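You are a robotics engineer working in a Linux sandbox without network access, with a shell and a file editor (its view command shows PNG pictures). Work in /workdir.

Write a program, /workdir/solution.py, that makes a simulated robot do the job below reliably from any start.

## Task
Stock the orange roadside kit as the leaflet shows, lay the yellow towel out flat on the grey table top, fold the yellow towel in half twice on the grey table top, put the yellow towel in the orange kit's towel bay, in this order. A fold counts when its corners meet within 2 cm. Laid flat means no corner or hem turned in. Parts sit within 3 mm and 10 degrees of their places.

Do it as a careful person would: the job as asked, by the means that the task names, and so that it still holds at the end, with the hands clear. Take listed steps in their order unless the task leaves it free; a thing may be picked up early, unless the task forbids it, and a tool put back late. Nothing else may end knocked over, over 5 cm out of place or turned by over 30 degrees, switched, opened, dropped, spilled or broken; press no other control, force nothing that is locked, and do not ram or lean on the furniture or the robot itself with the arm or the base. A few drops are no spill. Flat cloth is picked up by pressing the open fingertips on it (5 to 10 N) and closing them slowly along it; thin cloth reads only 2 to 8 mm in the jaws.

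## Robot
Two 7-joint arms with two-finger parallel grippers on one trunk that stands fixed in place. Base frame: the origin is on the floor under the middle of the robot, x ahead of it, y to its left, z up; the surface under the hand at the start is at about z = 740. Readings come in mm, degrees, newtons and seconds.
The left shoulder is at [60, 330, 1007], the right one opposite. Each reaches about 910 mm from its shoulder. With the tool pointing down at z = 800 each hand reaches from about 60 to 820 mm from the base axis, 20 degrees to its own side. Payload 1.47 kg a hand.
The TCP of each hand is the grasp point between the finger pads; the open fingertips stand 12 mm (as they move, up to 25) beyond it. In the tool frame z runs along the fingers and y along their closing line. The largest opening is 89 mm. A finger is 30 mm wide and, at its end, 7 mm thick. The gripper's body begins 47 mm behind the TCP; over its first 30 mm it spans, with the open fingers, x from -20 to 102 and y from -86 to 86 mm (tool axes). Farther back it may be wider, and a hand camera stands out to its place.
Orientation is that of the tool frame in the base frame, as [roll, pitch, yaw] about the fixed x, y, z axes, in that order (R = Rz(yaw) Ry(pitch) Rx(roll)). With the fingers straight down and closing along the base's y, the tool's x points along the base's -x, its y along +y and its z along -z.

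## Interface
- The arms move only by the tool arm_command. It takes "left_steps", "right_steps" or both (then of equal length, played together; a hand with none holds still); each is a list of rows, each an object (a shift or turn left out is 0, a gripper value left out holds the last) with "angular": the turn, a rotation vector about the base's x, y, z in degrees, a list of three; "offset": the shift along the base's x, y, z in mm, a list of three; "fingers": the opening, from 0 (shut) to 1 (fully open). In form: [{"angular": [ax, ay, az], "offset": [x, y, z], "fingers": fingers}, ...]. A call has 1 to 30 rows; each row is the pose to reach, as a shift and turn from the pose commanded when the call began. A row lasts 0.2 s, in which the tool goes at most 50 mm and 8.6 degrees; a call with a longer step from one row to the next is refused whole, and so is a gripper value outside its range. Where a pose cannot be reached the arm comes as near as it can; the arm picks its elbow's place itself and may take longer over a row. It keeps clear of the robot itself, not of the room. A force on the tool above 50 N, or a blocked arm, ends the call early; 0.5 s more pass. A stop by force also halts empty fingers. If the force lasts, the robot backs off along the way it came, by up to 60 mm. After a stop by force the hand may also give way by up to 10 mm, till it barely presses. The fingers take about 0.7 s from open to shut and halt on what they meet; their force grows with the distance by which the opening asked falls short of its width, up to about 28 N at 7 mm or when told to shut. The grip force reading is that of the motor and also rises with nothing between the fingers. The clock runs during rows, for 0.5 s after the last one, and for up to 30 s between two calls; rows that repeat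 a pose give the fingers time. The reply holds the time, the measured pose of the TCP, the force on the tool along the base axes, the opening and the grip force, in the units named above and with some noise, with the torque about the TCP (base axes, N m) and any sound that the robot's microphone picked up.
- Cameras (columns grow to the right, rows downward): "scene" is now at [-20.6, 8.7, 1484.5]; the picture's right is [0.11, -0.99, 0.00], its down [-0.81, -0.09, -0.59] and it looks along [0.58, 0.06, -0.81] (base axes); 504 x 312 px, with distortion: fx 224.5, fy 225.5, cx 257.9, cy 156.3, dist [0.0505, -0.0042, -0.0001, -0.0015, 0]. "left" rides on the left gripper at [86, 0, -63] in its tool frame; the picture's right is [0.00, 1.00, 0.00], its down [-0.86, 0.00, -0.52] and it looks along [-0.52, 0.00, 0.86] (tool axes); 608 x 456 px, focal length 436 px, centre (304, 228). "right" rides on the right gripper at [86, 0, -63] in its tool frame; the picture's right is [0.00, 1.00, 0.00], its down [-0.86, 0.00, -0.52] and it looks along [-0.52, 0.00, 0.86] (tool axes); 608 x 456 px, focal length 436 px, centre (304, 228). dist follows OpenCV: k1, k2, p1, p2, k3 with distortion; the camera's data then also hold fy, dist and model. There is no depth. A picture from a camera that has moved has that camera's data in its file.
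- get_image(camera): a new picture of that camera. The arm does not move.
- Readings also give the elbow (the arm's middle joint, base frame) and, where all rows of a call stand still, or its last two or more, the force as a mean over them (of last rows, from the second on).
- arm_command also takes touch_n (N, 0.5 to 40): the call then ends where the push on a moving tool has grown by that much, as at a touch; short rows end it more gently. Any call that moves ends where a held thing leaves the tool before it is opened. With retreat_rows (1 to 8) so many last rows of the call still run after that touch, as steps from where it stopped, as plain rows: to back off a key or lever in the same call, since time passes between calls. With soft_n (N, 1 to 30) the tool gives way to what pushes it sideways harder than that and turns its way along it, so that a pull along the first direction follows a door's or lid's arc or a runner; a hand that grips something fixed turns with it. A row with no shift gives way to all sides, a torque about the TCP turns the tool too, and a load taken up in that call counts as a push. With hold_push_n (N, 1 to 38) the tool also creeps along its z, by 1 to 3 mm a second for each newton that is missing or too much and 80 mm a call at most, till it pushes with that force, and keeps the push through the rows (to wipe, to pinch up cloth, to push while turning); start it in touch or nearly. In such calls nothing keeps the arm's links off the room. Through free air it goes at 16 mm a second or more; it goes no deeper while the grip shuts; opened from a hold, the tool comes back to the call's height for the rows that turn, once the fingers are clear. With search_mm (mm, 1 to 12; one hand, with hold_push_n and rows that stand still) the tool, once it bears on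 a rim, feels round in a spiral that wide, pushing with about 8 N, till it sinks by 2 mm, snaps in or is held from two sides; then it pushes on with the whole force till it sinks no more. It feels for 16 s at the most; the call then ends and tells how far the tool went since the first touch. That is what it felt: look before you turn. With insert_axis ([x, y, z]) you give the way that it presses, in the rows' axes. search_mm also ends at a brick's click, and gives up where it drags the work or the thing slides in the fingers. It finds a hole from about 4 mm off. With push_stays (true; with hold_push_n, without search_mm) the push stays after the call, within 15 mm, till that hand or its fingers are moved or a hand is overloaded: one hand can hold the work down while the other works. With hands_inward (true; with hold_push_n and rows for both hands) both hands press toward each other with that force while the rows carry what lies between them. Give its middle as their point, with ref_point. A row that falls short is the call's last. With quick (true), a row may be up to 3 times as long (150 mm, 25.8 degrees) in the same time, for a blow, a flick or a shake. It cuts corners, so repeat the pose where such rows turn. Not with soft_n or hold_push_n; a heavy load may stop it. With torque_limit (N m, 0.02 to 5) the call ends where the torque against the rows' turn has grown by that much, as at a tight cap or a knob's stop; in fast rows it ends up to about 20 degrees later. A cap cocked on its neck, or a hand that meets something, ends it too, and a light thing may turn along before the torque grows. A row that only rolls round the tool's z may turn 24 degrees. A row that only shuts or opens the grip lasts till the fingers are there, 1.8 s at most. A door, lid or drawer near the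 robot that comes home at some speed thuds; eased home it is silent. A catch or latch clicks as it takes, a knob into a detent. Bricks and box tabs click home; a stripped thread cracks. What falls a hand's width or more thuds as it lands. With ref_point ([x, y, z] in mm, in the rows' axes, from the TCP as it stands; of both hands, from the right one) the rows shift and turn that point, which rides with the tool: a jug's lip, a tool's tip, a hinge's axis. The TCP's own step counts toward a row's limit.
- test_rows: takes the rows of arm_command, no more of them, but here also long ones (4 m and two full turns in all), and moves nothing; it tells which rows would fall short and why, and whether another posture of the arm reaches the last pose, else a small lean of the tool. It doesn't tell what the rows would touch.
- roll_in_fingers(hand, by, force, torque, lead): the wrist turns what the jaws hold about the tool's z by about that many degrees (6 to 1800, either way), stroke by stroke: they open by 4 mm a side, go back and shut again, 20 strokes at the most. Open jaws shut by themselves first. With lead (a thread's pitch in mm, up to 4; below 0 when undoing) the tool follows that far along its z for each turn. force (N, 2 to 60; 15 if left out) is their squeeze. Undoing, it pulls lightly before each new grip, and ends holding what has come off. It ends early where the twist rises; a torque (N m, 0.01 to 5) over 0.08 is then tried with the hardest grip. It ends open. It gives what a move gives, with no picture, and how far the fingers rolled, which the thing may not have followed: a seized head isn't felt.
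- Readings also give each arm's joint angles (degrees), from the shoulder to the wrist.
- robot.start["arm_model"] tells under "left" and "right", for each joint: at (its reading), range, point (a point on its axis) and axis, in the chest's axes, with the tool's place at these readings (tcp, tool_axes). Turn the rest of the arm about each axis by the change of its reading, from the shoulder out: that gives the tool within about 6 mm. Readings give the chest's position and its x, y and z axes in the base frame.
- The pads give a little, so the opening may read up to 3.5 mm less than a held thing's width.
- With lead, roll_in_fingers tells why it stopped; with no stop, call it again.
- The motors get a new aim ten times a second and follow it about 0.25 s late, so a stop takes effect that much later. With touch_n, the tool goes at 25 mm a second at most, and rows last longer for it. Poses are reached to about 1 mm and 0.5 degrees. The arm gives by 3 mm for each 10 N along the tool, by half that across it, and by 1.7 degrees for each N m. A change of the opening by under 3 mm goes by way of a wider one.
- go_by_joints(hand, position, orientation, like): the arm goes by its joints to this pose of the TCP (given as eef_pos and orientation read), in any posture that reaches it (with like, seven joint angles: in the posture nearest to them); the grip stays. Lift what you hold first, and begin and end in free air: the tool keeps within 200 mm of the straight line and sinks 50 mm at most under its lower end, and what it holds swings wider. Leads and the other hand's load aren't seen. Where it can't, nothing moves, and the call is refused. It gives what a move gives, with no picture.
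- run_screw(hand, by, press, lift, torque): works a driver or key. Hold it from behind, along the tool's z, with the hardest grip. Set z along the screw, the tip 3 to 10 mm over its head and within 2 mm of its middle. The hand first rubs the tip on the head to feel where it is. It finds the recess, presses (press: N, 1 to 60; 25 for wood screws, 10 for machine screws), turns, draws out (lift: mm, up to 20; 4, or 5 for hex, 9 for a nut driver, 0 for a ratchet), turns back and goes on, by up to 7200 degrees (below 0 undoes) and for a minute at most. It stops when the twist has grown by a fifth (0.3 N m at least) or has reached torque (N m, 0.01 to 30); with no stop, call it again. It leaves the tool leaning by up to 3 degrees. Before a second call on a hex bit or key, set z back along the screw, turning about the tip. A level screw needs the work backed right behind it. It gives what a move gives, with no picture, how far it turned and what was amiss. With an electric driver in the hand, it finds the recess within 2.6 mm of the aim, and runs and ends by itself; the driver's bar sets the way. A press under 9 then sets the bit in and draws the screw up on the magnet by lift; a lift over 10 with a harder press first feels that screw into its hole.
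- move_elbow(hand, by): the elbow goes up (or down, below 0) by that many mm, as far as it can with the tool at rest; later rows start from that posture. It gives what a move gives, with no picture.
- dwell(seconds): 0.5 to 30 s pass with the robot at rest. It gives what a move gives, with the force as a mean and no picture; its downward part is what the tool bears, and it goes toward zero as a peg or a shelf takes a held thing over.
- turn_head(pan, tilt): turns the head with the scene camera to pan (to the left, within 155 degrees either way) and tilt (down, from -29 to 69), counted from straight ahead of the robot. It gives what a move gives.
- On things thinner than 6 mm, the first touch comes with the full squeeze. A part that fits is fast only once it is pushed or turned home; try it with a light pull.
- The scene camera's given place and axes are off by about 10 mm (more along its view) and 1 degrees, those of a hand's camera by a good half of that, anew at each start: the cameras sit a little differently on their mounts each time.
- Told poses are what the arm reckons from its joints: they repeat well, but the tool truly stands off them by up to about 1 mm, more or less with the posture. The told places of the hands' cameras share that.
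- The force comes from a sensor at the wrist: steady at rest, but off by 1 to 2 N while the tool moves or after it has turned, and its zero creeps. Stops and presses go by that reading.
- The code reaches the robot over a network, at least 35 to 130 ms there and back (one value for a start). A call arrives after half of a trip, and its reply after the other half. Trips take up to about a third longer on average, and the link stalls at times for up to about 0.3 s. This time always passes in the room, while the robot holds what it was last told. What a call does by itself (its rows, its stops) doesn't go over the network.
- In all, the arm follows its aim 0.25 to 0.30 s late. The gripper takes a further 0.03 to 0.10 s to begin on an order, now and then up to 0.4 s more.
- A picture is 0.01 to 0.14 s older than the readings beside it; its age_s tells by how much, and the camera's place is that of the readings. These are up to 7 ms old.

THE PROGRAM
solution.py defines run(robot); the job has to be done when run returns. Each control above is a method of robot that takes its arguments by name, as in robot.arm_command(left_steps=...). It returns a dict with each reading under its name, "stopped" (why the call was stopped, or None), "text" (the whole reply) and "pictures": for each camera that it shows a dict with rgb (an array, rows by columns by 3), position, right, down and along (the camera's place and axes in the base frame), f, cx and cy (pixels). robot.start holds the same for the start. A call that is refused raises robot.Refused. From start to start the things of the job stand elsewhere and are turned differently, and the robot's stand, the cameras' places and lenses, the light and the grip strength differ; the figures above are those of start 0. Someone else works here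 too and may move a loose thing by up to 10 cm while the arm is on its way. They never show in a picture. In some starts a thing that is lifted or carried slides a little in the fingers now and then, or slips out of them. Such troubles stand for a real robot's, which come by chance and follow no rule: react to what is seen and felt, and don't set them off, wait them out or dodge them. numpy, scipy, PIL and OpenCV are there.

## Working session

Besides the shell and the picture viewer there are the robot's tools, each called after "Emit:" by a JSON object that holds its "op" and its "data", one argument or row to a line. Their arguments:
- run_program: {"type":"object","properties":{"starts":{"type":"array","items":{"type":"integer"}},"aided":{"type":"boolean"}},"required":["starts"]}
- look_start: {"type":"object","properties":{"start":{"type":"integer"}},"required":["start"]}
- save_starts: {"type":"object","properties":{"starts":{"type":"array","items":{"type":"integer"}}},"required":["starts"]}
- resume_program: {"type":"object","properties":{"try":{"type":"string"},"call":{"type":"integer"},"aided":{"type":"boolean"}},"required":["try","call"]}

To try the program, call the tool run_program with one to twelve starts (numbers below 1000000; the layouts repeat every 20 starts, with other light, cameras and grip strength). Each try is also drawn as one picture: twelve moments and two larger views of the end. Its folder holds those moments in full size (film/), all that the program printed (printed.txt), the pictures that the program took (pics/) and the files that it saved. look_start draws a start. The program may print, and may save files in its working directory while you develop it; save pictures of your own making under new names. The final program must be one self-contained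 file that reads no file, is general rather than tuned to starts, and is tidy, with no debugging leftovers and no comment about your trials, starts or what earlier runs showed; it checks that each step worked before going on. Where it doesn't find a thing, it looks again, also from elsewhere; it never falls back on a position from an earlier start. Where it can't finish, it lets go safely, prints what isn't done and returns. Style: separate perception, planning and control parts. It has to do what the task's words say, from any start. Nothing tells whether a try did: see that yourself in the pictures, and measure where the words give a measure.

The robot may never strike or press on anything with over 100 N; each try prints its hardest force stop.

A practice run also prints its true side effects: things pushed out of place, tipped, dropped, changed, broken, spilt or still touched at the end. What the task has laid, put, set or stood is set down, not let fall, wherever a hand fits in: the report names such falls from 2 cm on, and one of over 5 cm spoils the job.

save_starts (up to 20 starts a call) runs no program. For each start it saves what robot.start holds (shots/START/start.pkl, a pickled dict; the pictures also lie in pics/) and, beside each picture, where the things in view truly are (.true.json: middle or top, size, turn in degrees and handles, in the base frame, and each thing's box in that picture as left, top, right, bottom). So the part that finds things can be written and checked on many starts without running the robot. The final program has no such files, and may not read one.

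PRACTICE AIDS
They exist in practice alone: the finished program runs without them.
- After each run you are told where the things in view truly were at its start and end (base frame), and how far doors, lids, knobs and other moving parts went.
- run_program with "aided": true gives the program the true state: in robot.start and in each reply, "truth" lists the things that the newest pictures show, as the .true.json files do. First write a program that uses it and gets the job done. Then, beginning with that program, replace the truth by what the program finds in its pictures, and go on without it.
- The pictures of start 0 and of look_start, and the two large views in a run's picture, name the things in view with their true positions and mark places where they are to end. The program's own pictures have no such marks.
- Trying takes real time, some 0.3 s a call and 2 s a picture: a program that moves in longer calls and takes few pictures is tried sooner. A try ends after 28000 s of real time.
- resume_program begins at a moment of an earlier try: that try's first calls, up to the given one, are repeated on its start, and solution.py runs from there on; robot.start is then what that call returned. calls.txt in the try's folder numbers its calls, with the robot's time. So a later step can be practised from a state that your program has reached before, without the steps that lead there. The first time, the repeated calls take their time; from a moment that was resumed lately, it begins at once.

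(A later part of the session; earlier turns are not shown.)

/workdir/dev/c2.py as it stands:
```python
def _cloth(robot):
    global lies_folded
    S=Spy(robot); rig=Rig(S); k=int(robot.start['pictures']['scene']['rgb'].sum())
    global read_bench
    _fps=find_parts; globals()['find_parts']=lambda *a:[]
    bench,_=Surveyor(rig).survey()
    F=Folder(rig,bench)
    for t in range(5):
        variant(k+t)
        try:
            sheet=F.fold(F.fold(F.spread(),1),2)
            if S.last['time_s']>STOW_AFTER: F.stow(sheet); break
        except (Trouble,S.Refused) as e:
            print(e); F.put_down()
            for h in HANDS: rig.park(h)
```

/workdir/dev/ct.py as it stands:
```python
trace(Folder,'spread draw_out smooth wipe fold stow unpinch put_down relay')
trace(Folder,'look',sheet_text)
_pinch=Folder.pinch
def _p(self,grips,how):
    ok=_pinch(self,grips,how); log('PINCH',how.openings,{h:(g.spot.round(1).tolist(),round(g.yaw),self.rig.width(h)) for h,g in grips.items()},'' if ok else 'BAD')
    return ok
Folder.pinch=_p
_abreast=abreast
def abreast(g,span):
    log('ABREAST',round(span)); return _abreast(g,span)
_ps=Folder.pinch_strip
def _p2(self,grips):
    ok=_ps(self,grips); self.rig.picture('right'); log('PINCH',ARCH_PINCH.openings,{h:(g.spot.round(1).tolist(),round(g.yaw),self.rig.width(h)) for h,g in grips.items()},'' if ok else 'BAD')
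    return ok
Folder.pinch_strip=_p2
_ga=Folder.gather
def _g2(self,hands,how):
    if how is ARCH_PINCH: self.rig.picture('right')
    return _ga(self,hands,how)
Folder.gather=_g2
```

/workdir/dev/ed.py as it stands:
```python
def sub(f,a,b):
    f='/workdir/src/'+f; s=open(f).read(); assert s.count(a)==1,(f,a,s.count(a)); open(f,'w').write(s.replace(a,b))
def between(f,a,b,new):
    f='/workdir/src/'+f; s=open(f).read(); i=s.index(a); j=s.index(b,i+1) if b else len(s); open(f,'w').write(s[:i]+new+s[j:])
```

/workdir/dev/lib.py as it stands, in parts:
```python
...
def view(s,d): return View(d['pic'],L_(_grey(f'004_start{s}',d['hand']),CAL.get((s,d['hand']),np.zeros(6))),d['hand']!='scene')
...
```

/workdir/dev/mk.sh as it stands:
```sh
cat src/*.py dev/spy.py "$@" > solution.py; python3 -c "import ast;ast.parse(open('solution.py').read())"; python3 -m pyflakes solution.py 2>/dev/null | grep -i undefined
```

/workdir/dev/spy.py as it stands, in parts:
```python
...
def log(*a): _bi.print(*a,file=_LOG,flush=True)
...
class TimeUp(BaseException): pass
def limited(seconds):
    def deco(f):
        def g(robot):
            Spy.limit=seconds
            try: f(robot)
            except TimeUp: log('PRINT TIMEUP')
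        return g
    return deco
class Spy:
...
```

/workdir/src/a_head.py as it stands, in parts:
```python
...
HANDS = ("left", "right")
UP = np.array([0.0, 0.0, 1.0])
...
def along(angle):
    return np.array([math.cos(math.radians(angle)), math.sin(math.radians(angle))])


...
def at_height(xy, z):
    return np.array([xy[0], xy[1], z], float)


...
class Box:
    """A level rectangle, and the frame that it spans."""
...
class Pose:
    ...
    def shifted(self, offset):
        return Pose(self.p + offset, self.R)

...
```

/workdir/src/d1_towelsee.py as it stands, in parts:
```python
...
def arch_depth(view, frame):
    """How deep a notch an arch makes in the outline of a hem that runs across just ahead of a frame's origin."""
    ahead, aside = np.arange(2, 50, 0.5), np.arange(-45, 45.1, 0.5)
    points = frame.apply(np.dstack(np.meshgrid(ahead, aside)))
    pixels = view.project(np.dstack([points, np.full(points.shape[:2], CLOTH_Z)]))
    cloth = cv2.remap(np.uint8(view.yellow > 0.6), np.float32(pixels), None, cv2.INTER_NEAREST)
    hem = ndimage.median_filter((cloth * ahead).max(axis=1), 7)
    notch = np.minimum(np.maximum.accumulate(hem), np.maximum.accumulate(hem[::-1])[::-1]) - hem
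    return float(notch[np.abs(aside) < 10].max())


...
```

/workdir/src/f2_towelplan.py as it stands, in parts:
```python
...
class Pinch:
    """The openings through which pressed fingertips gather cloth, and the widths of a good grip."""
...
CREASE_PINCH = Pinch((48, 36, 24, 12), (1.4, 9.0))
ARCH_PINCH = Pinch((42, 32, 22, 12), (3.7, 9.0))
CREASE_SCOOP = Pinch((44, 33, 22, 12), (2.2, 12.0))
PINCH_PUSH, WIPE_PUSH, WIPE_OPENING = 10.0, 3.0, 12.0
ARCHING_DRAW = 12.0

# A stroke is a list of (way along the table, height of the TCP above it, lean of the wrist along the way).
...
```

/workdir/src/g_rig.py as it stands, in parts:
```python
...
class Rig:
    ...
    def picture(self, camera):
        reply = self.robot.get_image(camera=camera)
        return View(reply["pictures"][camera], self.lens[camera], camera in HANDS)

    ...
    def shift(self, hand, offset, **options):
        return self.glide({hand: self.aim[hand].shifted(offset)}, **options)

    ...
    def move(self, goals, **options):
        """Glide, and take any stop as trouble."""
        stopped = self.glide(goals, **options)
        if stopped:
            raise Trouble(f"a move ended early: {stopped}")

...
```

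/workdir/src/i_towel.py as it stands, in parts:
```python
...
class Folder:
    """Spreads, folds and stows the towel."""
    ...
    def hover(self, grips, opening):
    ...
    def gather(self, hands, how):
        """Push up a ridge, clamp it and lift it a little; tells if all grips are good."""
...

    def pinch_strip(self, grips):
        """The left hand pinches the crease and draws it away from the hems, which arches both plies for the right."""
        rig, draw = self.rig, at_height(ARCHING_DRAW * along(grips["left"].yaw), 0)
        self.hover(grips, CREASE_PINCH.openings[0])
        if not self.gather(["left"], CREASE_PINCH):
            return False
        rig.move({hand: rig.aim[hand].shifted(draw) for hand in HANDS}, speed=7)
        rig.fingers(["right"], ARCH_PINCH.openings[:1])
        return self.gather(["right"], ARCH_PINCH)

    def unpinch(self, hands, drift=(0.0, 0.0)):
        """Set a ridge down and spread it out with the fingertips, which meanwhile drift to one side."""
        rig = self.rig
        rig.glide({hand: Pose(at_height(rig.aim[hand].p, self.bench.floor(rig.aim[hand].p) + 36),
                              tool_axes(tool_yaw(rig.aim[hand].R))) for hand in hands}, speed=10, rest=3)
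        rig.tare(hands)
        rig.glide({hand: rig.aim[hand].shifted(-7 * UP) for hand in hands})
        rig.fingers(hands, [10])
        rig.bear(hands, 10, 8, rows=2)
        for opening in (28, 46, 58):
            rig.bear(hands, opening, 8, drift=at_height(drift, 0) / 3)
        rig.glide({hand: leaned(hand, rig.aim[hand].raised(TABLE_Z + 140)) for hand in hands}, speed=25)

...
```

```bash
cd /workdir && python3 - <<'E'
exec(open('/workdir/dev/ed.py').read())
sub('d1_towelsee.py','''    cloth = cv2.remap(np.uint8(view.yellow > 0.6), np.float32(pixels), None, cv2.INTER_NEAREST)
''','''    yellow = cv2.remap(np.float32(view.yellow), np.float32(pixels), None, cv2.INTER_LINEAR)
    cloth = yellow > np.percentile(yellow, (25, 88)).mean()
''')
E
python3 /tmp/t.py | sed 's/ at.*->//; s/start//' | paste - - -
python3 - <<'E'
exec(open('/workdir/dev/ed.py').read())
sub('f2_towelplan.py','''ARCH_PINCH = Pinch((42, 32, 22, 12), (3.7, 9.0))''','''ARCH_PINCH = Pinch((31, 22, 13), (3.7, 9.0))''')
sub('f2_towelplan.py','''ARCHING_DRAW = 12.0
''','''ARCHING_DRAWS, ARCH_DEPTH = (9, 5, 5, 6, 7, 8, 8), 9.5
''')
between('i_towel.py','    def pinch_strip(self, grips):','    def unpinch(','''    def pinch_strip(self, grips):
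        """The left hand pinches the crease and draws it away from the hems, which arches both plies for the right."""
        rig, way = self.rig, at_height(along(grips["left"].yaw), 0)
        self.hover(grips, CREASE_PINCH.openings[0])
        rig.shift("right", 14 * UP - 2 * way, opening=ARCH_PINCH.openings[0])
        if not self.gather(["left"], CREASE_PINCH):
            return False
        for draw in ARCHING_DRAWS:
            if arch_depth(rig.picture("right"), Box(rig.aim["right"].p[:2], grips["right"].yaw)) > ARCH_DEPTH:
                break
            rig.move({hand: rig.aim[hand].shifted(draw * way) for hand in HANDS}, speed=7)
        rig.shift("right", -12 * UP, speed=6)
        return self.gather(["right"], ARCH_PINCH)

''')
E
grep -n "def unpinch" -B3 -A2 src/i_towel.py; cat >> dev/ct.py <<'E'
_ad=arch_depth
def arch_depth(*a):
    r=_ad(*a); log('ARCH',r); return r
E
python3 - <<'E'
s=open('/workdir/dev/ct.py').read()
a=s.index('_ga=Folder.gather'); b=s.index('_ad=arch_depth')
open('/workdir/dev/ct.py','w').write(s[:a]+s[b:])
E
cat dev/cl.py
```

```text
054_10 op43 tk9 notch 13.0 w5.9	054_15 op37 tk8 notch 11.5 w6.9	054_26 op43 tk10 notch 7.5 w7.3
054_50 op43 tk7 notch 6.0 w5.9	054_55 op43 tk9 notch 10.0 w5.5	054_6 op37 tk10 notch 10.5 w7.2
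054_66 op37 tk14 notch 10.0 w8.0	054_70 op43 tk3 notch 1.5 w3.2	054_75 op36 tk2 notch 0.0 w2.7
055_10 op39 tk9 notch 11.0 w5.2	055_26 op39 tk10 notch 8.5 w7.7	055_35 op39 tk8 notch 10.0 w7.0
055_46 op39 tk5 notch 3.0 w3.1	055_50 op39 tk12 notch 9.5 w13.3	055_66 op39 tk2 notch 3.5 w2.4
055_70 op39 tk8 notch 10.0 w7.1	055_75 op39 tk10 notch 9.0 w7.1	056_10 op41 tk10 notch 15.5 w12.9
056_106 op41 tk10 notch 10.5 w7.2	056_126 op41 tk5 notch 8.0 w3.9	056_146 op41 tk12 notch 12.0 w5.7
056_26 op41 tk8 notch 8.5 w7.7	056_46 op41 tk10 notch 13.5 w12.0	056_6 op40 tk9 notch 10.5 w6.4
056_66 op41 tk10 notch 11.0 w7.2	056_90 op41 tk8 notch 7.0 w4.9	
77-        rig.shift("right", -12 * UP, speed=6)
78-        return self.gather(["right"], ARCH_PINCH)
79-
80:    def unpinch(self, hands, drift=(0.0, 0.0)):
81-        """Set a ridge down and spread it out with the fingertips, which meanwhile drift to one side."""
82-        rig = self.rig
"short cloth summary of a batch: python3 dev/cl.py 025"
import sys,glob,re,ast,numpy as np
for d in sorted(glob.glob(f'/workdir/runs/{sys.argv[1]}_start{sys.argv[2] if len(sys.argv)>2 else "*"}'),key=lambda d:int(d.split('start')[1])):
    out=[d.split('start')[1]+':']; T=None; span='-'; t=0; sheet=''
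    for l in open(d+'/log.txt'):
        m=re.search(r'TOWEL (\[\[.*\]\]) (\S+) (\S+)',l)
        if m: T=np.array(ast.literal_eval(m[1])); op=m[2]
        m=re.match(r'  # \d+ (?:arm|go_|dwe) (\S+) (\d+)',l)
        if m: t=m[1]+'s/'+m[2]
        if 'SHEET' in l: sheet=l
        if l.startswith('VARIANT'): out.append('V'+l.split()[1])
        if l.startswith('PINCH'): out.append('p'+l[7:9]+'('+','.join(h[0]+w for h,w in re.findall(r"'(left|right)': \(\[[^\]]*\], -?\d+, ([\d.]+)",l))+')'+('!' if 'BAD' in l else ''))
        if l.startswith('ABREAST'): span=l.split()[-1]
        if re.match(r'<+ relay\S* @',l): out.append('S'+span+'F'*('True' in l))
        if re.match(r'<+ draw_out\S* @',l): out.append('D'+'H'*('True' in l))
        if re.match(r'<+ wipe\S* @',l): out.append('W')
        if 'out of reach' in l: out.append('REACH#'+l.split()[1])
        if 'STOP' in l and 'touch' not in l: out.append('STOP#'+l.split()[1]+'('+l.split('STOP ')[1][:22]+')')
        if l.startswith('PRINT'): out.append('['+l[6:46].strip()+']')
        if re.match(r'<+ spread @',l): out.append(f'FLAT@{l.split()[3]} {op}')
        if re.match(r'<+ fold:1 (@|TROUBLE the corners)',l):
            P=T[np.argsort(T[:,1])]; f=lambda a,b:((a-b) if a[2]>b[2] else (b-a))[:2].tolist(); out.append(f'F1 {f(*P[:2])}{f(*P[2:])}'.replace(', ',','))
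        if re.match(r'<+ (fold:2 (@|TROUBLE the corners)|stow (@|TROUBLE the towel does))',l):
            P=T[np.argsort(T[:,2],kind='stable')]; dm=max(np.linalg.norm(a-b) for a in T for b in T)
            out.append(('F2' if 'fold' in l else 'ST')+f' <{dm:.0f}> dx{np.ptp(T[:,0])} dy{np.ptp(T[:,1])} dz{np.ptp(T[:,2])}')
    print(*out,t)
```

```bash
cd /workdir && cat > /tmp/e.py <<'E'
STOW_AFTER=999
def variant(k):
    if Spy.me.n>60: raise TimeUp()
    log('VARIANT',0)
run=limited(370)(_cloth)
E
sh dev/mk.sh dev/ct.py dev/c2.py /tmp/e.py; python3 dev/sq.py 056_start50 056_start70 056_start86 055_start30 055_start15 055_start55 -n 3 -c 3; python3 - <<'E'
import cv2,numpy as np
m=cv2.imread('/tmp/m.png'); h=m.shape[0]//2; cv2.imwrite('/tmp/m.png',np.hstack([m[:h],m[h:]]))
E
```

```text
(no output)
```

View /tmp/m.png

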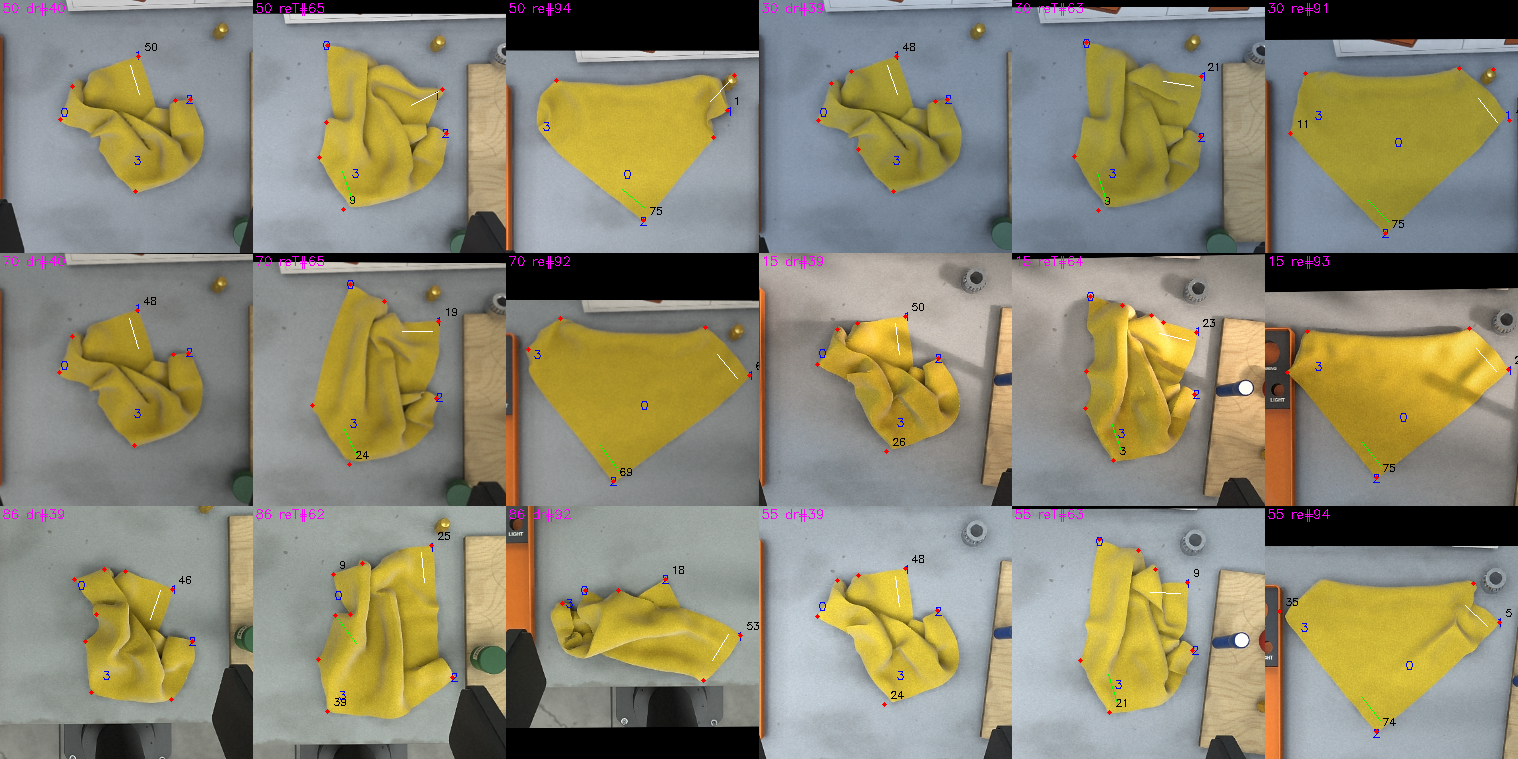

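Emit:
{"op": "run_program", "data": {
  "starts": [6,166,46,66,86,186,126,146,10,50,110,90],
  "aided": true
}}

```text
start 6: the program ran to its end; ended at 278 s after 172 calls; force stops 0; side effects: none; picture: runs/057_start6/film.png
truly, at the start (base frame, mm): green grease pot middle [456.0, -196.0, 767.0], turned 120.0 degrees; red tape roll middle [792.0, -237.0, 749.0], turned 77.0 degrees; spare wheel bearing middle [727.0, -320.0, 750.0], turned -34.0 degrees; yellow paste bottle middle [445.0, -412.0, 774.0], turned 178.0 degrees; gold wheel nut middle [516.0, -391.0, 755.0], turned 69.0 degrees; gold wheel nut middle [371.0, -321.0, 764.0], turned -61.0 degrees; gold wheel nut middle [675.0, -130.0, 755.0], turned 51.0 degrees; blue penlight middle [690.0, -398.0, 778.0], turned 30.0 degrees; yellow towel middle [468.0, 3.0, 755.0], its own corners [[546.0, 80.0, 741.0], [539.0, -78.0, 741.0], [451.0, -109.0, 741.0], [393.0, 37.0, 742.0]], 37% lying open; grey table top top [670.0, 45.0, 740.0], turned -90.0 degrees; orange kit's towel bay top [457.0, 355.0, 744.0], turned -90.0 degrees; orange kit tray middle [522.0, 355.0, 750.0], turned -90.0 degrees; roadside kit leaflet middle [841.0, 95.0, 873.0], turned -89.0 degrees
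truly, at the end (base frame, mm): green grease pot middle [456.0, -196.0, 767.0], turned 120.0 degrees; red tape roll middle [792.0, -237.0, 749.0], turned 77.0 degrees; spare wheel bearing middle [727.0, -320.0, 750.0], turned -34.0 degrees; yellow paste bottle middle [445.0, -412.0, 774.0], turned 178.0 degrees; gold wheel nut middle [516.0, -391.0, 755.0], turned 69.0 degrees; gold wheel nut middle [371.0, -321.0, 764.0], turned -61.0 degrees; gold wheel nut middle [675.0, -130.0, 755.0], turned 51.0 degrees; blue penlight middle [690.0, -398.0, 778.0], turned 30.0 degrees; yellow towel middle [431.0, 8.0, 744.0], its own corners [[361.0, -65.0, 743.0], [362.0, -57.0, 741.0], [367.0, -64.0, 745.0], [366.0, -67.0, 743.0]], 26% lying open; orange kit's towel bay top [457.0, 355.0, 744.0], turned -90.0 degrees; spares board middle [510.0, -255.0, 744.0], turned -90.0 degrees

start 166: the program ran to its end; ended at 371 s after 222 calls; force stops 0; side effects: rk towel is still touched; picture: runs/057_start166/film.png
truly, at the start (base frame, mm): green grease pot middle [456.0, -196.0, 767.0], turned 120.0 degrees; red tape roll middle [792.0, -237.0, 749.0], turned 77.0 degrees; spare wheel bearing middle [727.0, -320.0, 750.0], turned -34.0 degrees; yellow paste bottle middle [445.0, -412.0, 774.0], turned 178.0 degrees; gold wheel nut middle [516.0, -391.0, 755.0], turned 69.0 degrees; gold wheel nut middle [371.0, -321.0, 764.0], turned -61.0 degrees; gold wheel nut middle [675.0, -130.0, 755.0], turned 51.0 degrees; blue penlight middle [690.0, -398.0, 778.0], turned 30.0 degrees; yellow towel middle [468.0, 3.0, 755.0], its own corners [[546.0, 80.0, 741.0], [539.0, -78.0, 741.0], [451.0, -109.0, 741.0], [393.0, 37.0, 742.0]], 37% lying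 open; grey table top top [670.0, 45.0, 740.0], turned -90.0 degrees; orange kit's towel bay top [457.0, 355.0, 744.0], turned -90.0 degrees; spares board middle [510.0, -255.0, 744.0], turned -90.0 degrees; orange kit tray middle [522.0, 355.0, 750.0], turned -90.0 degrees; roadside kit leaflet middle [841.0, 95.0, 873.0], turned -89.0 degrees
truly, at the end (base frame, mm): green grease pot middle [456.0, -196.0, 767.0], turned 120.0 degrees; spare wheel bearing middle [727.0, -320.0, 750.0], turned -34.0 degrees; yellow paste bottle middle [445.0, -412.0, 774.0], turned 178.0 degrees; gold wheel nut middle [516.0, -391.0, 755.0], turned 69.0 degrees; gold wheel nut middle [371.0, -321.0, 764.0], turned -61.0 degrees; gold wheel nut middle [675.0, -130.0, 755.0], turned 51.0 degrees; blue penlight middle [690.0, -398.0, 778.0], turned 30.0 degrees; yellow towel middle [540.0, 41.0, 742.0], its own corners [[471.0, -96.0, 742.0], [474.0, -104.0, 741.0], [464.0, 182.0, 741.0], [464.0, 179.0, 744.0]], 51% lying open; grey table top top [670.0, 45.0, 740.0], turned -90.0 degrees; orange kit's towel bay top [457.0, 355.0, 744.0], turned -90.0 degrees; roadside kit leaflet middle [841.0, 95.0, 873.0], turned -89.0 degrees; spares board middle [510.0, -255.0, 744.0], turned -90.0 degrees; orange kit tray middle [522.0, 355.0, 750.0], turned -90.0 degrees

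start 46: the program ran to its end; ended at 339 s after 203 calls; force stops 0; side effects: none; picture: runs/057_start46/film.png
truly, at the start (base frame, mm): green grease pot middle [456.0, -196.0, 767.0], turned 120.0 degrees; red tape roll middle [792.0, -237.0, 749.0], turned 77.0 degrees; spare wheel bearing middle [727.0, -320.0, 750.0], turned -34.0 degrees; yellow paste bottle middle [445.0, -412.0, 774.0], turned 178.0 degrees; gold wheel nut middle [516.0, -391.0, 755.0], turned 69.0 degrees; gold wheel nut middle [371.0, -321.0, 764.0], turned -61.0 degrees; gold wheel nut middle [675.0, -130.0, 755.0], turned 51.0 degrees; blue penlight middle [690.0, -398.0, 778.0], turned 30.0 degrees; yellow towel middle [468.0, 3.0, 755.0], its own corners [[546.0, 80.0, 741.0], [539.0, -78.0, 741.0], [451.0, -109.0, 741.0], [393.0, 37.0, 742.0]], 37% lying open; grey table top top [670.0, 45.0, 740.0], turned -90.0 degrees; orange kit's towel bay top [457.0, 355.0, 744.0], turned -90.0 degrees; spares board middle [510.0, -255.0, 744.0], turned -90.0 degrees; orange kit tray middle [522.0, 355.0, 750.0], turned -90.0 degrees
truly, at the end (base frame, mm): green grease pot middle [456.0, -196.0, 767.0], turned 120.0 degrees; red tape roll middle [792.0, -237.0, 749.0], turned 77.0 degrees; spare wheel bearing middle [727.0, -320.0, 750.0], turned -34.0 degrees; yellow paste bottle middle [445.0, -412.0, 774.0], turned 178.0 degrees; gold wheel nut middle [516.0, -391.0, 755.0], turned 69.0 degrees; gold wheel nut middle [371.0, -321.0, 764.0], turned -61.0 degrees; gold wheel nut middle [675.0, -130.0, 755.0], turned 51.0 degrees; blue penlight middle [690.0, -398.0, 778.0], turned 30.0 degrees; yellow towel middle [417.0, 16.0, 744.0], its own corners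 [[342.0, -52.0, 741.0], [340.0, -36.0, 741.0], [339.0, -37.0, 746.0], [341.0, -48.0, 742.0]], 28% lying open; orange kit's towel bay top [457.0, 355.0, 744.0], turned -90.0 degrees; spares board middle [510.0, -255.0, 744.0], turned -90.0 degrees

start 66: the program ran to its end; ended at 372 s after 231 calls; force stops 0; side effects: none; picture: runs/057_start66/film.png
truly, at the start (base frame, mm): green grease pot middle [456.0, -196.0, 767.0], turned 120.0 degrees; red tape roll middle [792.0, -237.0, 749.0], turned 77.0 degrees; spare wheel bearing middle [727.0, -320.0, 750.0], turned -34.0 degrees; yellow paste bottle middle [445.0, -412.0, 774.0], turned 178.0 degrees; gold wheel nut middle [516.0, -391.0, 755.0], turned 69.0 degrees; gold wheel nut middle [371.0, -321.0, 764.0], turned -61.0 degrees; gold wheel nut middle [675.0, -130.0, 755.0], turned 51.0 degrees; blue penlight middle [690.0, -398.0, 778.0], turned 30.0 degrees; yellow towel middle [468.0, 3.0, 755.0], its own corners [[546.0, 80.0, 741.0], [539.0, -78.0, 741.0], [451.0, -109.0, 741.0], [393.0, 37.0, 742.0]], 37% lying open; grey table top top [670.0, 45.0, 740.0], turned -90.0 degrees; orange kit's towel bay top [457.0, 355.0, 744.0], turned -90.0 degrees; orange kit tray middle [522.0, 355.0, 750.0], turned -90.0 degrees
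truly, at the end (base frame, mm): green grease pot middle [456.0, -196.0, 767.0], turned 120.0 degrees; red tape roll middle [792.0, -237.0, 749.0], turned 77.0 degrees; spare wheel bearing middle [727.0, -320.0, 750.0], turned -34.0 degrees; yellow paste bottle middle [445.0, -412.0, 774.0], turned 178.0 degrees; gold wheel nut middle [516.0, -391.0, 755.0], turned 69.0 degrees; gold wheel nut middle [371.0, -321.0, 764.0], turned -61.0 degrees; gold wheel nut middle [675.0, -130.0, 755.0], turned 51.0 degrees; blue penlight middle [690.0, -398.0, 778.0], turned 30.0 degrees; yellow towel middle [420.0, 10.0, 745.0], its own corners [[355.0, -66.0, 741.0], [360.0, -18.0, 741.0], [344.0, -49.0, 746.0], [354.0, -67.0, 742.0]], 27% lying open; grey table top top [670.0, 45.0, 740.0], turned -90.0 degrees; orange kit's towel bay top [457.0, 355.0, 744.0], turned -90.0 degrees; orange kit tray middle [522.0, 355.0, 750.0], turned -90.0 degrees; spares board middle [510.0, -255.0, 744.0], turned -90.0 degrees

start 86: the program ran to its end; ended at 360 s after 236 calls; force stops 0; side effects: none; picture: runs/057_start86/film.png
truly, at the start (base frame, mm): green grease pot middle [456.0, -196.0, 767.0], turned 120.0 degrees; red tape roll middle [792.0, -237.0, 749.0], turned 77.0 degrees; spare wheel bearing middle [727.0, -320.0, 750.0], turned -34.0 degrees; yellow paste bottle middle [445.0, -412.0, 774.0], turned 178.0 degrees; gold wheel nut middle [516.0, -391.0, 755.0], turned 69.0 degrees; gold wheel nut middle [371.0, -321.0, 764.0], turned -61.0 degrees; gold wheel nut middle [675.0, -130.0, 755.0], turned 51.0 degrees; blue penlight middle [690.0, -398.0, 778.0], turned 30.0 degrees; yellow towel middle [468.0, 3.0, 755.0], its own corners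 [[546.0, 80.0, 741.0], [539.0, -78.0, 741.0], [451.0, -109.0, 741.0], [393.0, 37.0, 742.0]], 37% lying open; grey table top top [670.0, 45.0, 740.0], turned -90.0 degrees; orange kit's towel bay top [457.0, 355.0, 744.0], turned -90.0 degrees; orange kit tray middle [522.0, 355.0, 750.0], turned -90.0 degrees; spares board middle [510.0, -255.0, 744.0], turned -90.0 degrees; roadside kit leaflet middle [841.0, 95.0, 873.0], turned -89.0 degrees
truly, at the end (base frame, mm): green grease pot middle [456.0, -196.0, 767.0], turned 120.0 degrees; red tape roll middle [792.0, -237.0, 749.0], turned 77.0 degrees; spare wheel bearing middle [727.0, -320.0, 750.0], turned -34.0 degrees; yellow paste bottle middle [445.0, -412.0, 774.0], turned 178.0 degrees; gold wheel nut middle [516.0, -391.0, 755.0], turned 69.0 degrees; gold wheel nut middle [371.0, -321.0, 764.0], turned -61.0 degrees; gold wheel nut middle [675.0, -130.0, 755.0], turned 51.0 degrees; blue penlight middle [690.0, -398.0, 778.0], turned 30.0 degrees; yellow towel middle [421.0, 15.0, 745.0], its own corners [[356.0, -64.0, 741.0], [342.0, -31.0, 741.0], [344.0, -40.0, 745.0], [359.0, -65.0, 742.0]], 29% lying open; grey table top top [670.0, 45.0, 740.0], turned -90.0 degrees; orange kit's towel bay top [457.0, 355.0, 744.0], turned -90.0 degrees; orange kit tray middle [522.0, 355.0, 750.0], turned -90.0 degrees; spares board middle [510.0, -255.0, 744.0], turned -90.0 degrees

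start 186: the program ran to its end; ended at 329 s after 200 calls; force stops 0; side effects: none; picture: runs/057_start186/film.png
truly, at the start (base frame, mm): green grease pot middle [456.0, -196.0, 767.0], turned 120.0 degrees; red tape roll middle [792.0, -237.0, 749.0], turned 77.0 degrees; spare wheel bearing middle [727.0, -320.0, 750.0], turned -34.0 degrees; yellow paste bottle middle [445.0, -412.0, 774.0], turned 178.0 degrees; gold wheel nut middle [516.0, -391.0, 755.0], turned 69.0 degrees; gold wheel nut middle [371.0, -321.0, 764.0], turned -61.0 degrees; gold wheel nut middle [675.0, -130.0, 755.0], turned 51.0 degrees; blue penlight middle [690.0, -398.0, 778.0], turned 30.0 degrees; yellow towel middle [468.0, 3.0, 755.0], its own corners [[546.0, 80.0, 741.0], [539.0, -78.0, 741.0], [451.0, -109.0, 741.0], [393.0, 37.0, 742.0]], 37% lying open; grey table top top [670.0, 45.0, 740.0], turned -90.0 degrees; orange kit's towel bay top [457.0, 355.0, 744.0], turned -90.0 degrees; orange kit tray middle [522.0, 355.0, 750.0], turned -90.0 degrees; spares board middle [510.0, -255.0, 744.0], turned -90.0 degrees; roadside kit leaflet middle [841.0, 95.0, 873.0], turned -89.0 degrees
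truly, at the end (base frame, mm): green grease pot middle [456.0, -196.0, 767.0], turned 120.0 degrees; red tape roll middle [792.0, -237.0, 749.0], turned 77.0 degrees; spare wheel bearing middle [727.0, -320.0, 750.0], turned -34.0 degrees; yellow paste bottle middle [445.0, -412.0, 774.0], turned 178.0 degrees; gold wheel nut middle [516.0, -391.0, 755.0], turned 69.0 degrees; gold wheel nut middle [371.0, -321.0, 764.0], turned -61.0 degrees; gold wheel nut middle [675.0, -130.0, 755.0], turned 51.0 degrees; blue penlight middle [690.0, -398.0, 778.0], turned 30.0 degrees; yellow towel middle [421.0, 20.0, 744.0], its own corners [[344.0, -41.0, 741.0], [341.0, -30.0, 741.0], [348.0, -41.0, 747.0], [348.0, -43.0, 742.0]], 27% lying open; orange kit's towel bay top [457.0, 355.0, 744.0], turned -90.0 degrees; spares board middle [510.0, -255.0, 744.0], turned -90.0 degrees

start 126: the program ran to its end; ended at 349 s after 224 calls; force stops 0; side effects: none; picture: runs/057_start126/film.png
truly, at the start (base frame, mm): green grease pot middle [456.0, -196.0, 767.0], turned 120.0 degrees; red tape roll middle [792.0, -237.0, 749.0], turned 77.0 degrees; spare wheel bearing middle [727.0, -320.0, 750.0], turned -34.0 degrees; yellow paste bottle middle [445.0, -412.0, 774.0], turned 178.0 degrees; gold wheel nut middle [516.0, -391.0, 755.0], turned 69.0 degrees; gold wheel nut middle [371.0, -321.0, 764.0], turned -61.0 degrees; gold wheel nut middle [675.0, -130.0, 755.0], turned 51.0 degrees; blue penlight middle [690.0, -398.0, 778.0], turned 30.0 degrees; yellow towel middle [468.0, 3.0, 755.0], its own corners [[546.0, 80.0, 741.0], [539.0, -78.0, 741.0], [451.0, -109.0, 741.0], [393.0, 37.0, 742.0]], 37% lying open; grey table top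 top [670.0, 45.0, 740.0], turned -90.0 degrees; orange kit's towel bay top [457.0, 355.0, 744.0], turned -90.0 degrees; spares board middle [510.0, -255.0, 744.0], turned -90.0 degrees; orange kit tray middle [522.0, 355.0, 750.0], turned -90.0 degrees
truly, at the end (base frame, mm): green grease pot middle [456.0, -196.0, 767.0], turned 120.0 degrees; red tape roll middle [792.0, -237.0, 749.0], turned 77.0 degrees; spare wheel bearing middle [727.0, -320.0, 750.0], turned -34.0 degrees; yellow paste bottle middle [445.0, -412.0, 774.0], turned 178.0 degrees; gold wheel nut middle [516.0, -391.0, 755.0], turned 69.0 degrees; gold wheel nut middle [371.0, -321.0, 764.0], turned -61.0 degrees; gold wheel nut middle [675.0, -130.0, 755.0], turned 51.0 degrees; blue penlight middle [690.0, -398.0, 778.0], turned 30.0 degrees; yellow towel middle [425.0, 10.0, 745.0], its own corners [[356.0, -64.0, 741.0], [342.0, -26.0, 741.0], [360.0, -58.0, 745.0], [357.0, -63.0, 743.0]], 27% lying open; grey table top top [670.0, 45.0, 740.0], turned -90.0 degrees; orange kit's towel bay top [457.0, 355.0, 744.0], turned -90.0 degrees; orange kit tray middle [522.0, 355.0, 750.0], turned -90.0 degrees; spares board middle [510.0, -255.0, 744.0], turned -90.0 degrees

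start 146: the program ran to its end; ended at 371 s after 209 calls; force stops 0; side effects: rk towel is still touched; picture: runs/057_start146/film.png
truly, at the start (base frame, mm): green grease pot middle [456.0, -196.0, 767.0], turned 120.0 degrees; red tape roll middle [792.0, -237.0, 749.0], turned 77.0 degrees; spare wheel bearing middle [727.0, -320.0, 750.0], turned -34.0 degrees; yellow paste bottle middle [445.0, -412.0, 774.0], turned 178.0 degrees; gold wheel nut middle [516.0, -391.0, 755.0], turned 69.0 degrees; gold wheel nut middle [371.0, -321.0, 764.0], turned -61.0 degrees; gold wheel nut middle [675.0, -130.0, 755.0], turned 51.0 degrees; blue penlight middle [690.0, -398.0, 778.0], turned 30.0 degrees; yellow towel middle [468.0, 3.0, 755.0], its own corners [[546.0, 80.0, 741.0], [539.0, -78.0, 741.0], [451.0, -109.0, 741.0], [393.0, 37.0, 742.0]], 37% lying open; grey table top top [670.0, 45.0, 740.0], turned -90.0 degrees; orange kit's towel bay top [457.0, 355.0, 744.0], turned -90.0 degrees; spares board middle [510.0, -255.0, 744.0], turned -90.0 degrees; orange kit tray middle [522.0, 355.0, 750.0], turned -90.0 degrees
truly, at the end (base frame, mm): green grease pot middle [456.0, -196.0, 767.0], turned 120.0 degrees; red tape roll middle [792.0, -237.0, 749.0], turned 77.0 degrees; spare wheel bearing middle [727.0, -320.0, 750.0], turned -34.0 degrees; yellow paste bottle middle [445.0, -412.0, 774.0], turned 178.0 degrees; gold wheel nut middle [516.0, -391.0, 755.0], turned 69.0 degrees; gold wheel nut middle [371.0, -321.0, 764.0], turned -61.0 degrees; gold wheel nut middle [675.0, -130.0, 755.0], turned 51.0 degrees; yellow towel middle [546.0, 49.0, 742.0], its own corners [[665.0, -117.0, 741.0], [693.0, 168.0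, 741.0], [431.0, 221.0, 741.0], [402.0, -54.0, 741.0]], 96% lying open; grey table top top [670.0, 45.0, 740.0], turned -90.0 degrees; orange kit's towel bay top [457.0, 355.0, 744.0], turned -90.0 degrees; orange kit tray middle [522.0, 355.0, 750.0], turned -90.0 degrees; spares board middle [510.0, -255.0, 744.0], turned -90.0 degrees; roadside kit leaflet middle [841.0, 95.0, 873.0], turned -89.0 degrees

start 10: the program ran to its end; ended at 293 s after 179 calls; force stops 0; side effects: none; picture: runs/057_start10/film.png
truly, at the start (base frame, mm): green grease pot middle [312.0, -256.0, 764.0], turned -8.0 degrees; red tape roll middle [522.0, -519.0, 749.0], turned 96.0 degrees; spare wheel bearing middle [620.0, -326.0, 756.0], turned -131.0 degrees; yellow paste bottle middle [604.0, -496.0, 774.0], turned 63.0 degrees; gold wheel nut middle [419.0, -475.0, 755.0], turned -121.0 degrees; gold wheel nut middle [431.0, -364.0, 764.0], turned -80.0 degrees; gold wheel nut middle [641.0, -217.0, 755.0], turned -47.0 degrees; blue penlight middle [371.0, -519.0, 778.0], turned 18.0 degrees; yellow towel middle [486.0, -63.0, 754.0], its own corners [[509.0, 43.0, 741.0], [605.0, -84.0, 741.0], [531.0, -170.0, 741.0], [427.0, -82.0, 741.0]], 38% lying open; grey table top top [620.0, -55.0, 740.0], turned -90.0 degrees; orange kit's towel bay top [407.0, 255.0, 744.0], turned -90.0 degrees; spares board middle [460.0, -355.0, 744.0], turned -90.0 degrees; orange kit tray middle [472.0, 255.0, 750.0], turned -90.0 degrees; roadside kit leaflet middle [781.0, -172.0, 873.0], turned -89.0 degrees
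truly, at the end (base frame, mm): green grease pot middle [312.0, -256.0, 764.0], turned -8.0 degrees; red tape roll middle [522.0, -519.0, 749.0], turned 96.0 degrees; spare wheel bearing middle [620.0, -326.0, 756.0], turned -131.0 degrees; yellow paste bottle middle [604.0, -496.0, 774.0], turned 63.0 degrees; gold wheel nut middle [419.0, -475.0, 755.0], turned -121.0 degrees; gold wheel nut middle [431.0, -364.0, 764.0], turned -80.0 degrees; gold wheel nut middle [641.0, -217.0, 755.0], turned -47.0 degrees; blue penlight middle [371.0, -519.0, 778.0], turned 18.0 degrees; yellow towel middle [381.0, -35.0, 744.0], its own corners [[316.0, -101.0, 741.0], [313.0, -106.0, 746.0], [313.0, -111.0, 744.0], [316.0, -108.0, 743.0]], 27% lying open; orange kit's towel bay top [407.0, 255.0, 744.0], turned -90.0 degrees; spares board middle [460.0, -355.0, 744.0], turned -90.0 degrees; orange kit tray middle [472.0, 255.0, 750.0], turned -90.0 degrees

start 50: the program ran to its end; ended at 370 s after 223 calls; force stops 0; side effects: none; picture: runs/057_start50/film.png
truly, at the start (base frame, mm): green grease pot middle [312.0, -256.0, 764.0], turned -8.0 degrees; red tape roll middle [522.0, -519.0, 749.0], turned 96.0 degrees; spare wheel bearing middle [620.0, -326.0, 756.0], turned -131.0 degrees; yellow paste bottle middle [604.0, -496.0, 774.0], turned 63.0 degrees; gold wheel nut middle [419.0, -475.0, 755.0], turned -121.0 degrees; gold wheel nut middle [431.0, -364.0, 764.0], turned -80.0 degrees; gold wheel nut middle [641.0, -217.0, 755.0], turned -47.0 degrees; blue penlight middle [371.0, -519.0, 778.0], turned 18.0 degrees; yellow towel middle [486.0, -63.0, 754.0], its own corners [[509.0, 43.0, 741.0], [605.0, -84.0, 741.0],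 [531.0, -170.0, 741.0], [427.0, -82.0, 741.0]], 38% lying open; grey table top top [620.0, -55.0, 740.0], turned -90.0 degrees; orange kit's towel bay top [407.0, 255.0, 744.0], turned -90.0 degrees; spares board middle [460.0, -355.0, 744.0], turned -90.0 degrees; roadside kit leaflet middle [781.0, -172.0, 873.0], turned -89.0 degrees; orange kit tray middle [472.0, 255.0, 750.0], turned -90.0 degrees
truly, at the end (base frame, mm): green grease pot middle [312.0, -256.0, 764.0], turned -8.0 degrees; red tape roll middle [522.0, -519.0, 749.0], turned 96.0 degrees; spare wheel bearing middle [620.0, -326.0, 756.0], turned -131.0 degrees; yellow paste bottle middle [604.0, -496.0, 774.0], turned 63.0 degrees; gold wheel nut middle [419.0, -475.0, 755.0], turned -121.0 degrees; gold wheel nut middle [431.0, -364.0, 764.0], turned -80.0 degrees; gold wheel nut middle [641.0, -217.0, 755.0], turned -47.0 degrees; blue penlight middle [371.0, -519.0, 778.0], turned 18.0 degrees; yellow towel middle [477.0, -59.0, 741.0], its own corners [[333.0, 93.0, 741.0], [325.0, -202.0, 741.0], [621.0, -209.0, 741.0], [630.0, 83.0, 741.0]], 100% lying open; grey table top top [620.0, -55.0, 740.0], turned -90.0 degrees; orange kit's towel bay top [407.0, 255.0, 744.0], turned -90.0 degrees; orange kit tray middle [472.0, 255.0, 750.0], turned -90.0 degrees; spares board middle [460.0, -355.0, 744.0], turned -90.0 degrees; roadside kit leaflet middle [781.0, -172.0, 873.0], turned -89.0 degrees

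start 110: the program ran to its end; ended at 371 s after 230 calls; force stops 0; side effects: rk towel is still touched; picture: runs/057_start110/film.png
truly, at the start (base frame, mm): green grease pot middle [312.0, -256.0, 764.0], turned -8.0 degrees; red tape roll middle [522.0, -519.0, 749.0], turned 96.0 degrees; spare wheel bearing middle [620.0, -326.0, 756.0], turned -131.0 degrees; yellow paste bottle middle [604.0, -496.0, 774.0], turned 63.0 degrees; gold wheel nut middle [419.0, -475.0, 755.0], turned -121.0 degrees; gold wheel nut middle [431.0, -364.0, 764.0], turned -80.0 degrees; gold wheel nut middle [641.0, -217.0, 755.0], turned -47.0 degrees; blue penlight middle [371.0, -519.0, 778.0], turned 18.0 degrees; yellow towel middle [486.0, -63.0, 754.0], its own corners [[509.0, 43.0, 741.0], [605.0, -84.0, 741.0], [531.0, -170.0, 741.0], [427.0, -82.0, 741.0]], 38% lying open; grey table top top [620.0, -55.0, 740.0], turned -90.0 degrees; orange kit's towel bay top [407.0, 255.0, 744.0], turned -90.0 degrees; orange kit tray middle [472.0, 255.0, 750.0], turned -90.0 degrees; spares board middle [460.0, -355.0, 744.0], turned -90.0 degrees; roadside kit leaflet middle [781.0, -172.0, 873.0], turned -89.0 degrees
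truly, at the end (base frame, mm): green grease pot middle [312.0, -256.0, 764.0], turned -8.0 degrees; red tape roll middle [522.0, -519.0, 749.0], turned 96.0 degrees; spare wheel bearing middle [620.0, -326.0, 756.0], turned -131.0 degrees; yellow paste bottle middle [604.0, -496.0, 774.0], turned 63.0 degrees; gold wheel nut middle [419.0, -475.0, 755.0], turned -121.0 degrees; gold wheel nut middle [431.0, -364.0, 764.0], turned -80.0 degrees; gold wheel nut middle [641.0, -217.0, 755.0], turned -47.0 degrees; blue penlight middle [371.0, -519.0, 778.0], turned 18.0 degrees; yellow towel middle [488.0, -60.0, 745.0], its own corners [[421.0, 60.0, 743.0], [414.0, -177.0, 742.0], [419.0, -186.0, 741.0], [417.0, 63.0, 741.0]], 44% lying open; grey table top top [620.0, -55.0, 740.0], turned -90.0 degrees; orange kit's towel bay top [407.0, 255.0, 744.0], turned -90.0 degrees; roadside kit leaflet middle [781.0, -172.0, 873.0], turned -89.0 degrees; spares board middle [460.0, -355.0, 744.0], turned -90.0 degrees; orange kit tray middle [472.0, 255.0, 750.0], turned -90.0 degrees

start 90: the program ran to its end; ended at 372 s after 219 calls; force stops 0; side effects: rk towel is still touched; picture: runs/057_start90/film.png
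truly, at the start (base frame, mm): green grease pot middle [312.0, -256.0, 764.0], turned -8.0 degrees; red tape roll middle [522.0, -519.0, 749.0], turned 96.0 degrees; spare wheel bearing middle [620.0, -326.0, 756.0], turned -131.0 degrees; yellow paste bottle middle [604.0, -496.0, 774.0], turned 63.0 degrees; gold wheel nut middle [419.0, -475.0, 755.0], turned -121.0 degrees; gold wheel nut middle [431.0, -364.0, 764.0], turned -80.0 degrees; gold wheel nut middle [641.0, -217.0, 755.0], turned -47.0 degrees; blue penlight middle [371.0, -519.0, 778.0], turned 18.0 degrees; yellow towel middle [486.0, -63.0, 754.0], its own corners [[509.0, 43.0, 741.0], [605.0, -84.0, 741.0], [531.0, -170.0, 741.0], [427.0, -82.0, 741.0]], 38% lying open; grey table top top [620.0, -55.0, 740.0], turned -90.0 degrees; orange kit's towel bay top [407.0, 255.0, 744.0], turned -90.0 degrees; orange kit tray middle [472.0, 255.0, 750.0], turned -90.0 degrees; spares board middle [460.0, -355.0, 744.0], turned -90.0 degrees; roadside kit leaflet middle [781.0, -172.0, 873.0], turned -89.0 degrees
truly, at the end (base frame, mm): green grease pot middle [312.0, -256.0, 764.0], turned -8.0 degrees; red tape roll middle [522.0, -519.0, 749.0], turned 96.0 degrees; spare wheel bearing middle [620.0, -326.0, 756.0], turned -131.0 degrees; gold wheel nut middle [419.0, -475.0, 755.0], turned -121.0 degrees; gold wheel nut middle [431.0, -364.0, 764.0], turned -80.0 degrees; gold wheel nut middle [643.0, -239.0, 750.0], turned 50.0 degrees; blue penlight middle [371.0, -519.0, 778.0], turned 18.0 degrees; yellow towel middle [331.0, -60.0, 824.0], its own corners [[315.0, 86.0, 761.0], [359.0, 83.0, 766.0], [333.0, -209.0, 754.0], [330.0, -206.0, 754.0]], 10% lying open; grey table top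 top [620.0, -55.0, 740.0], turned -90.0 degrees; orange kit's towel bay top [407.0, 255.0, 744.0], turned -90.0 degrees; spares board middle [460.0, -355.0, 744.0], turned -90.0 degrees; orange kit tray middle [472.0, 255.0, 750.0], turned -90.0 degrees; roadside kit leaflet middle [781.0, -172.0, 873.0], turned -89.0 degrees
```

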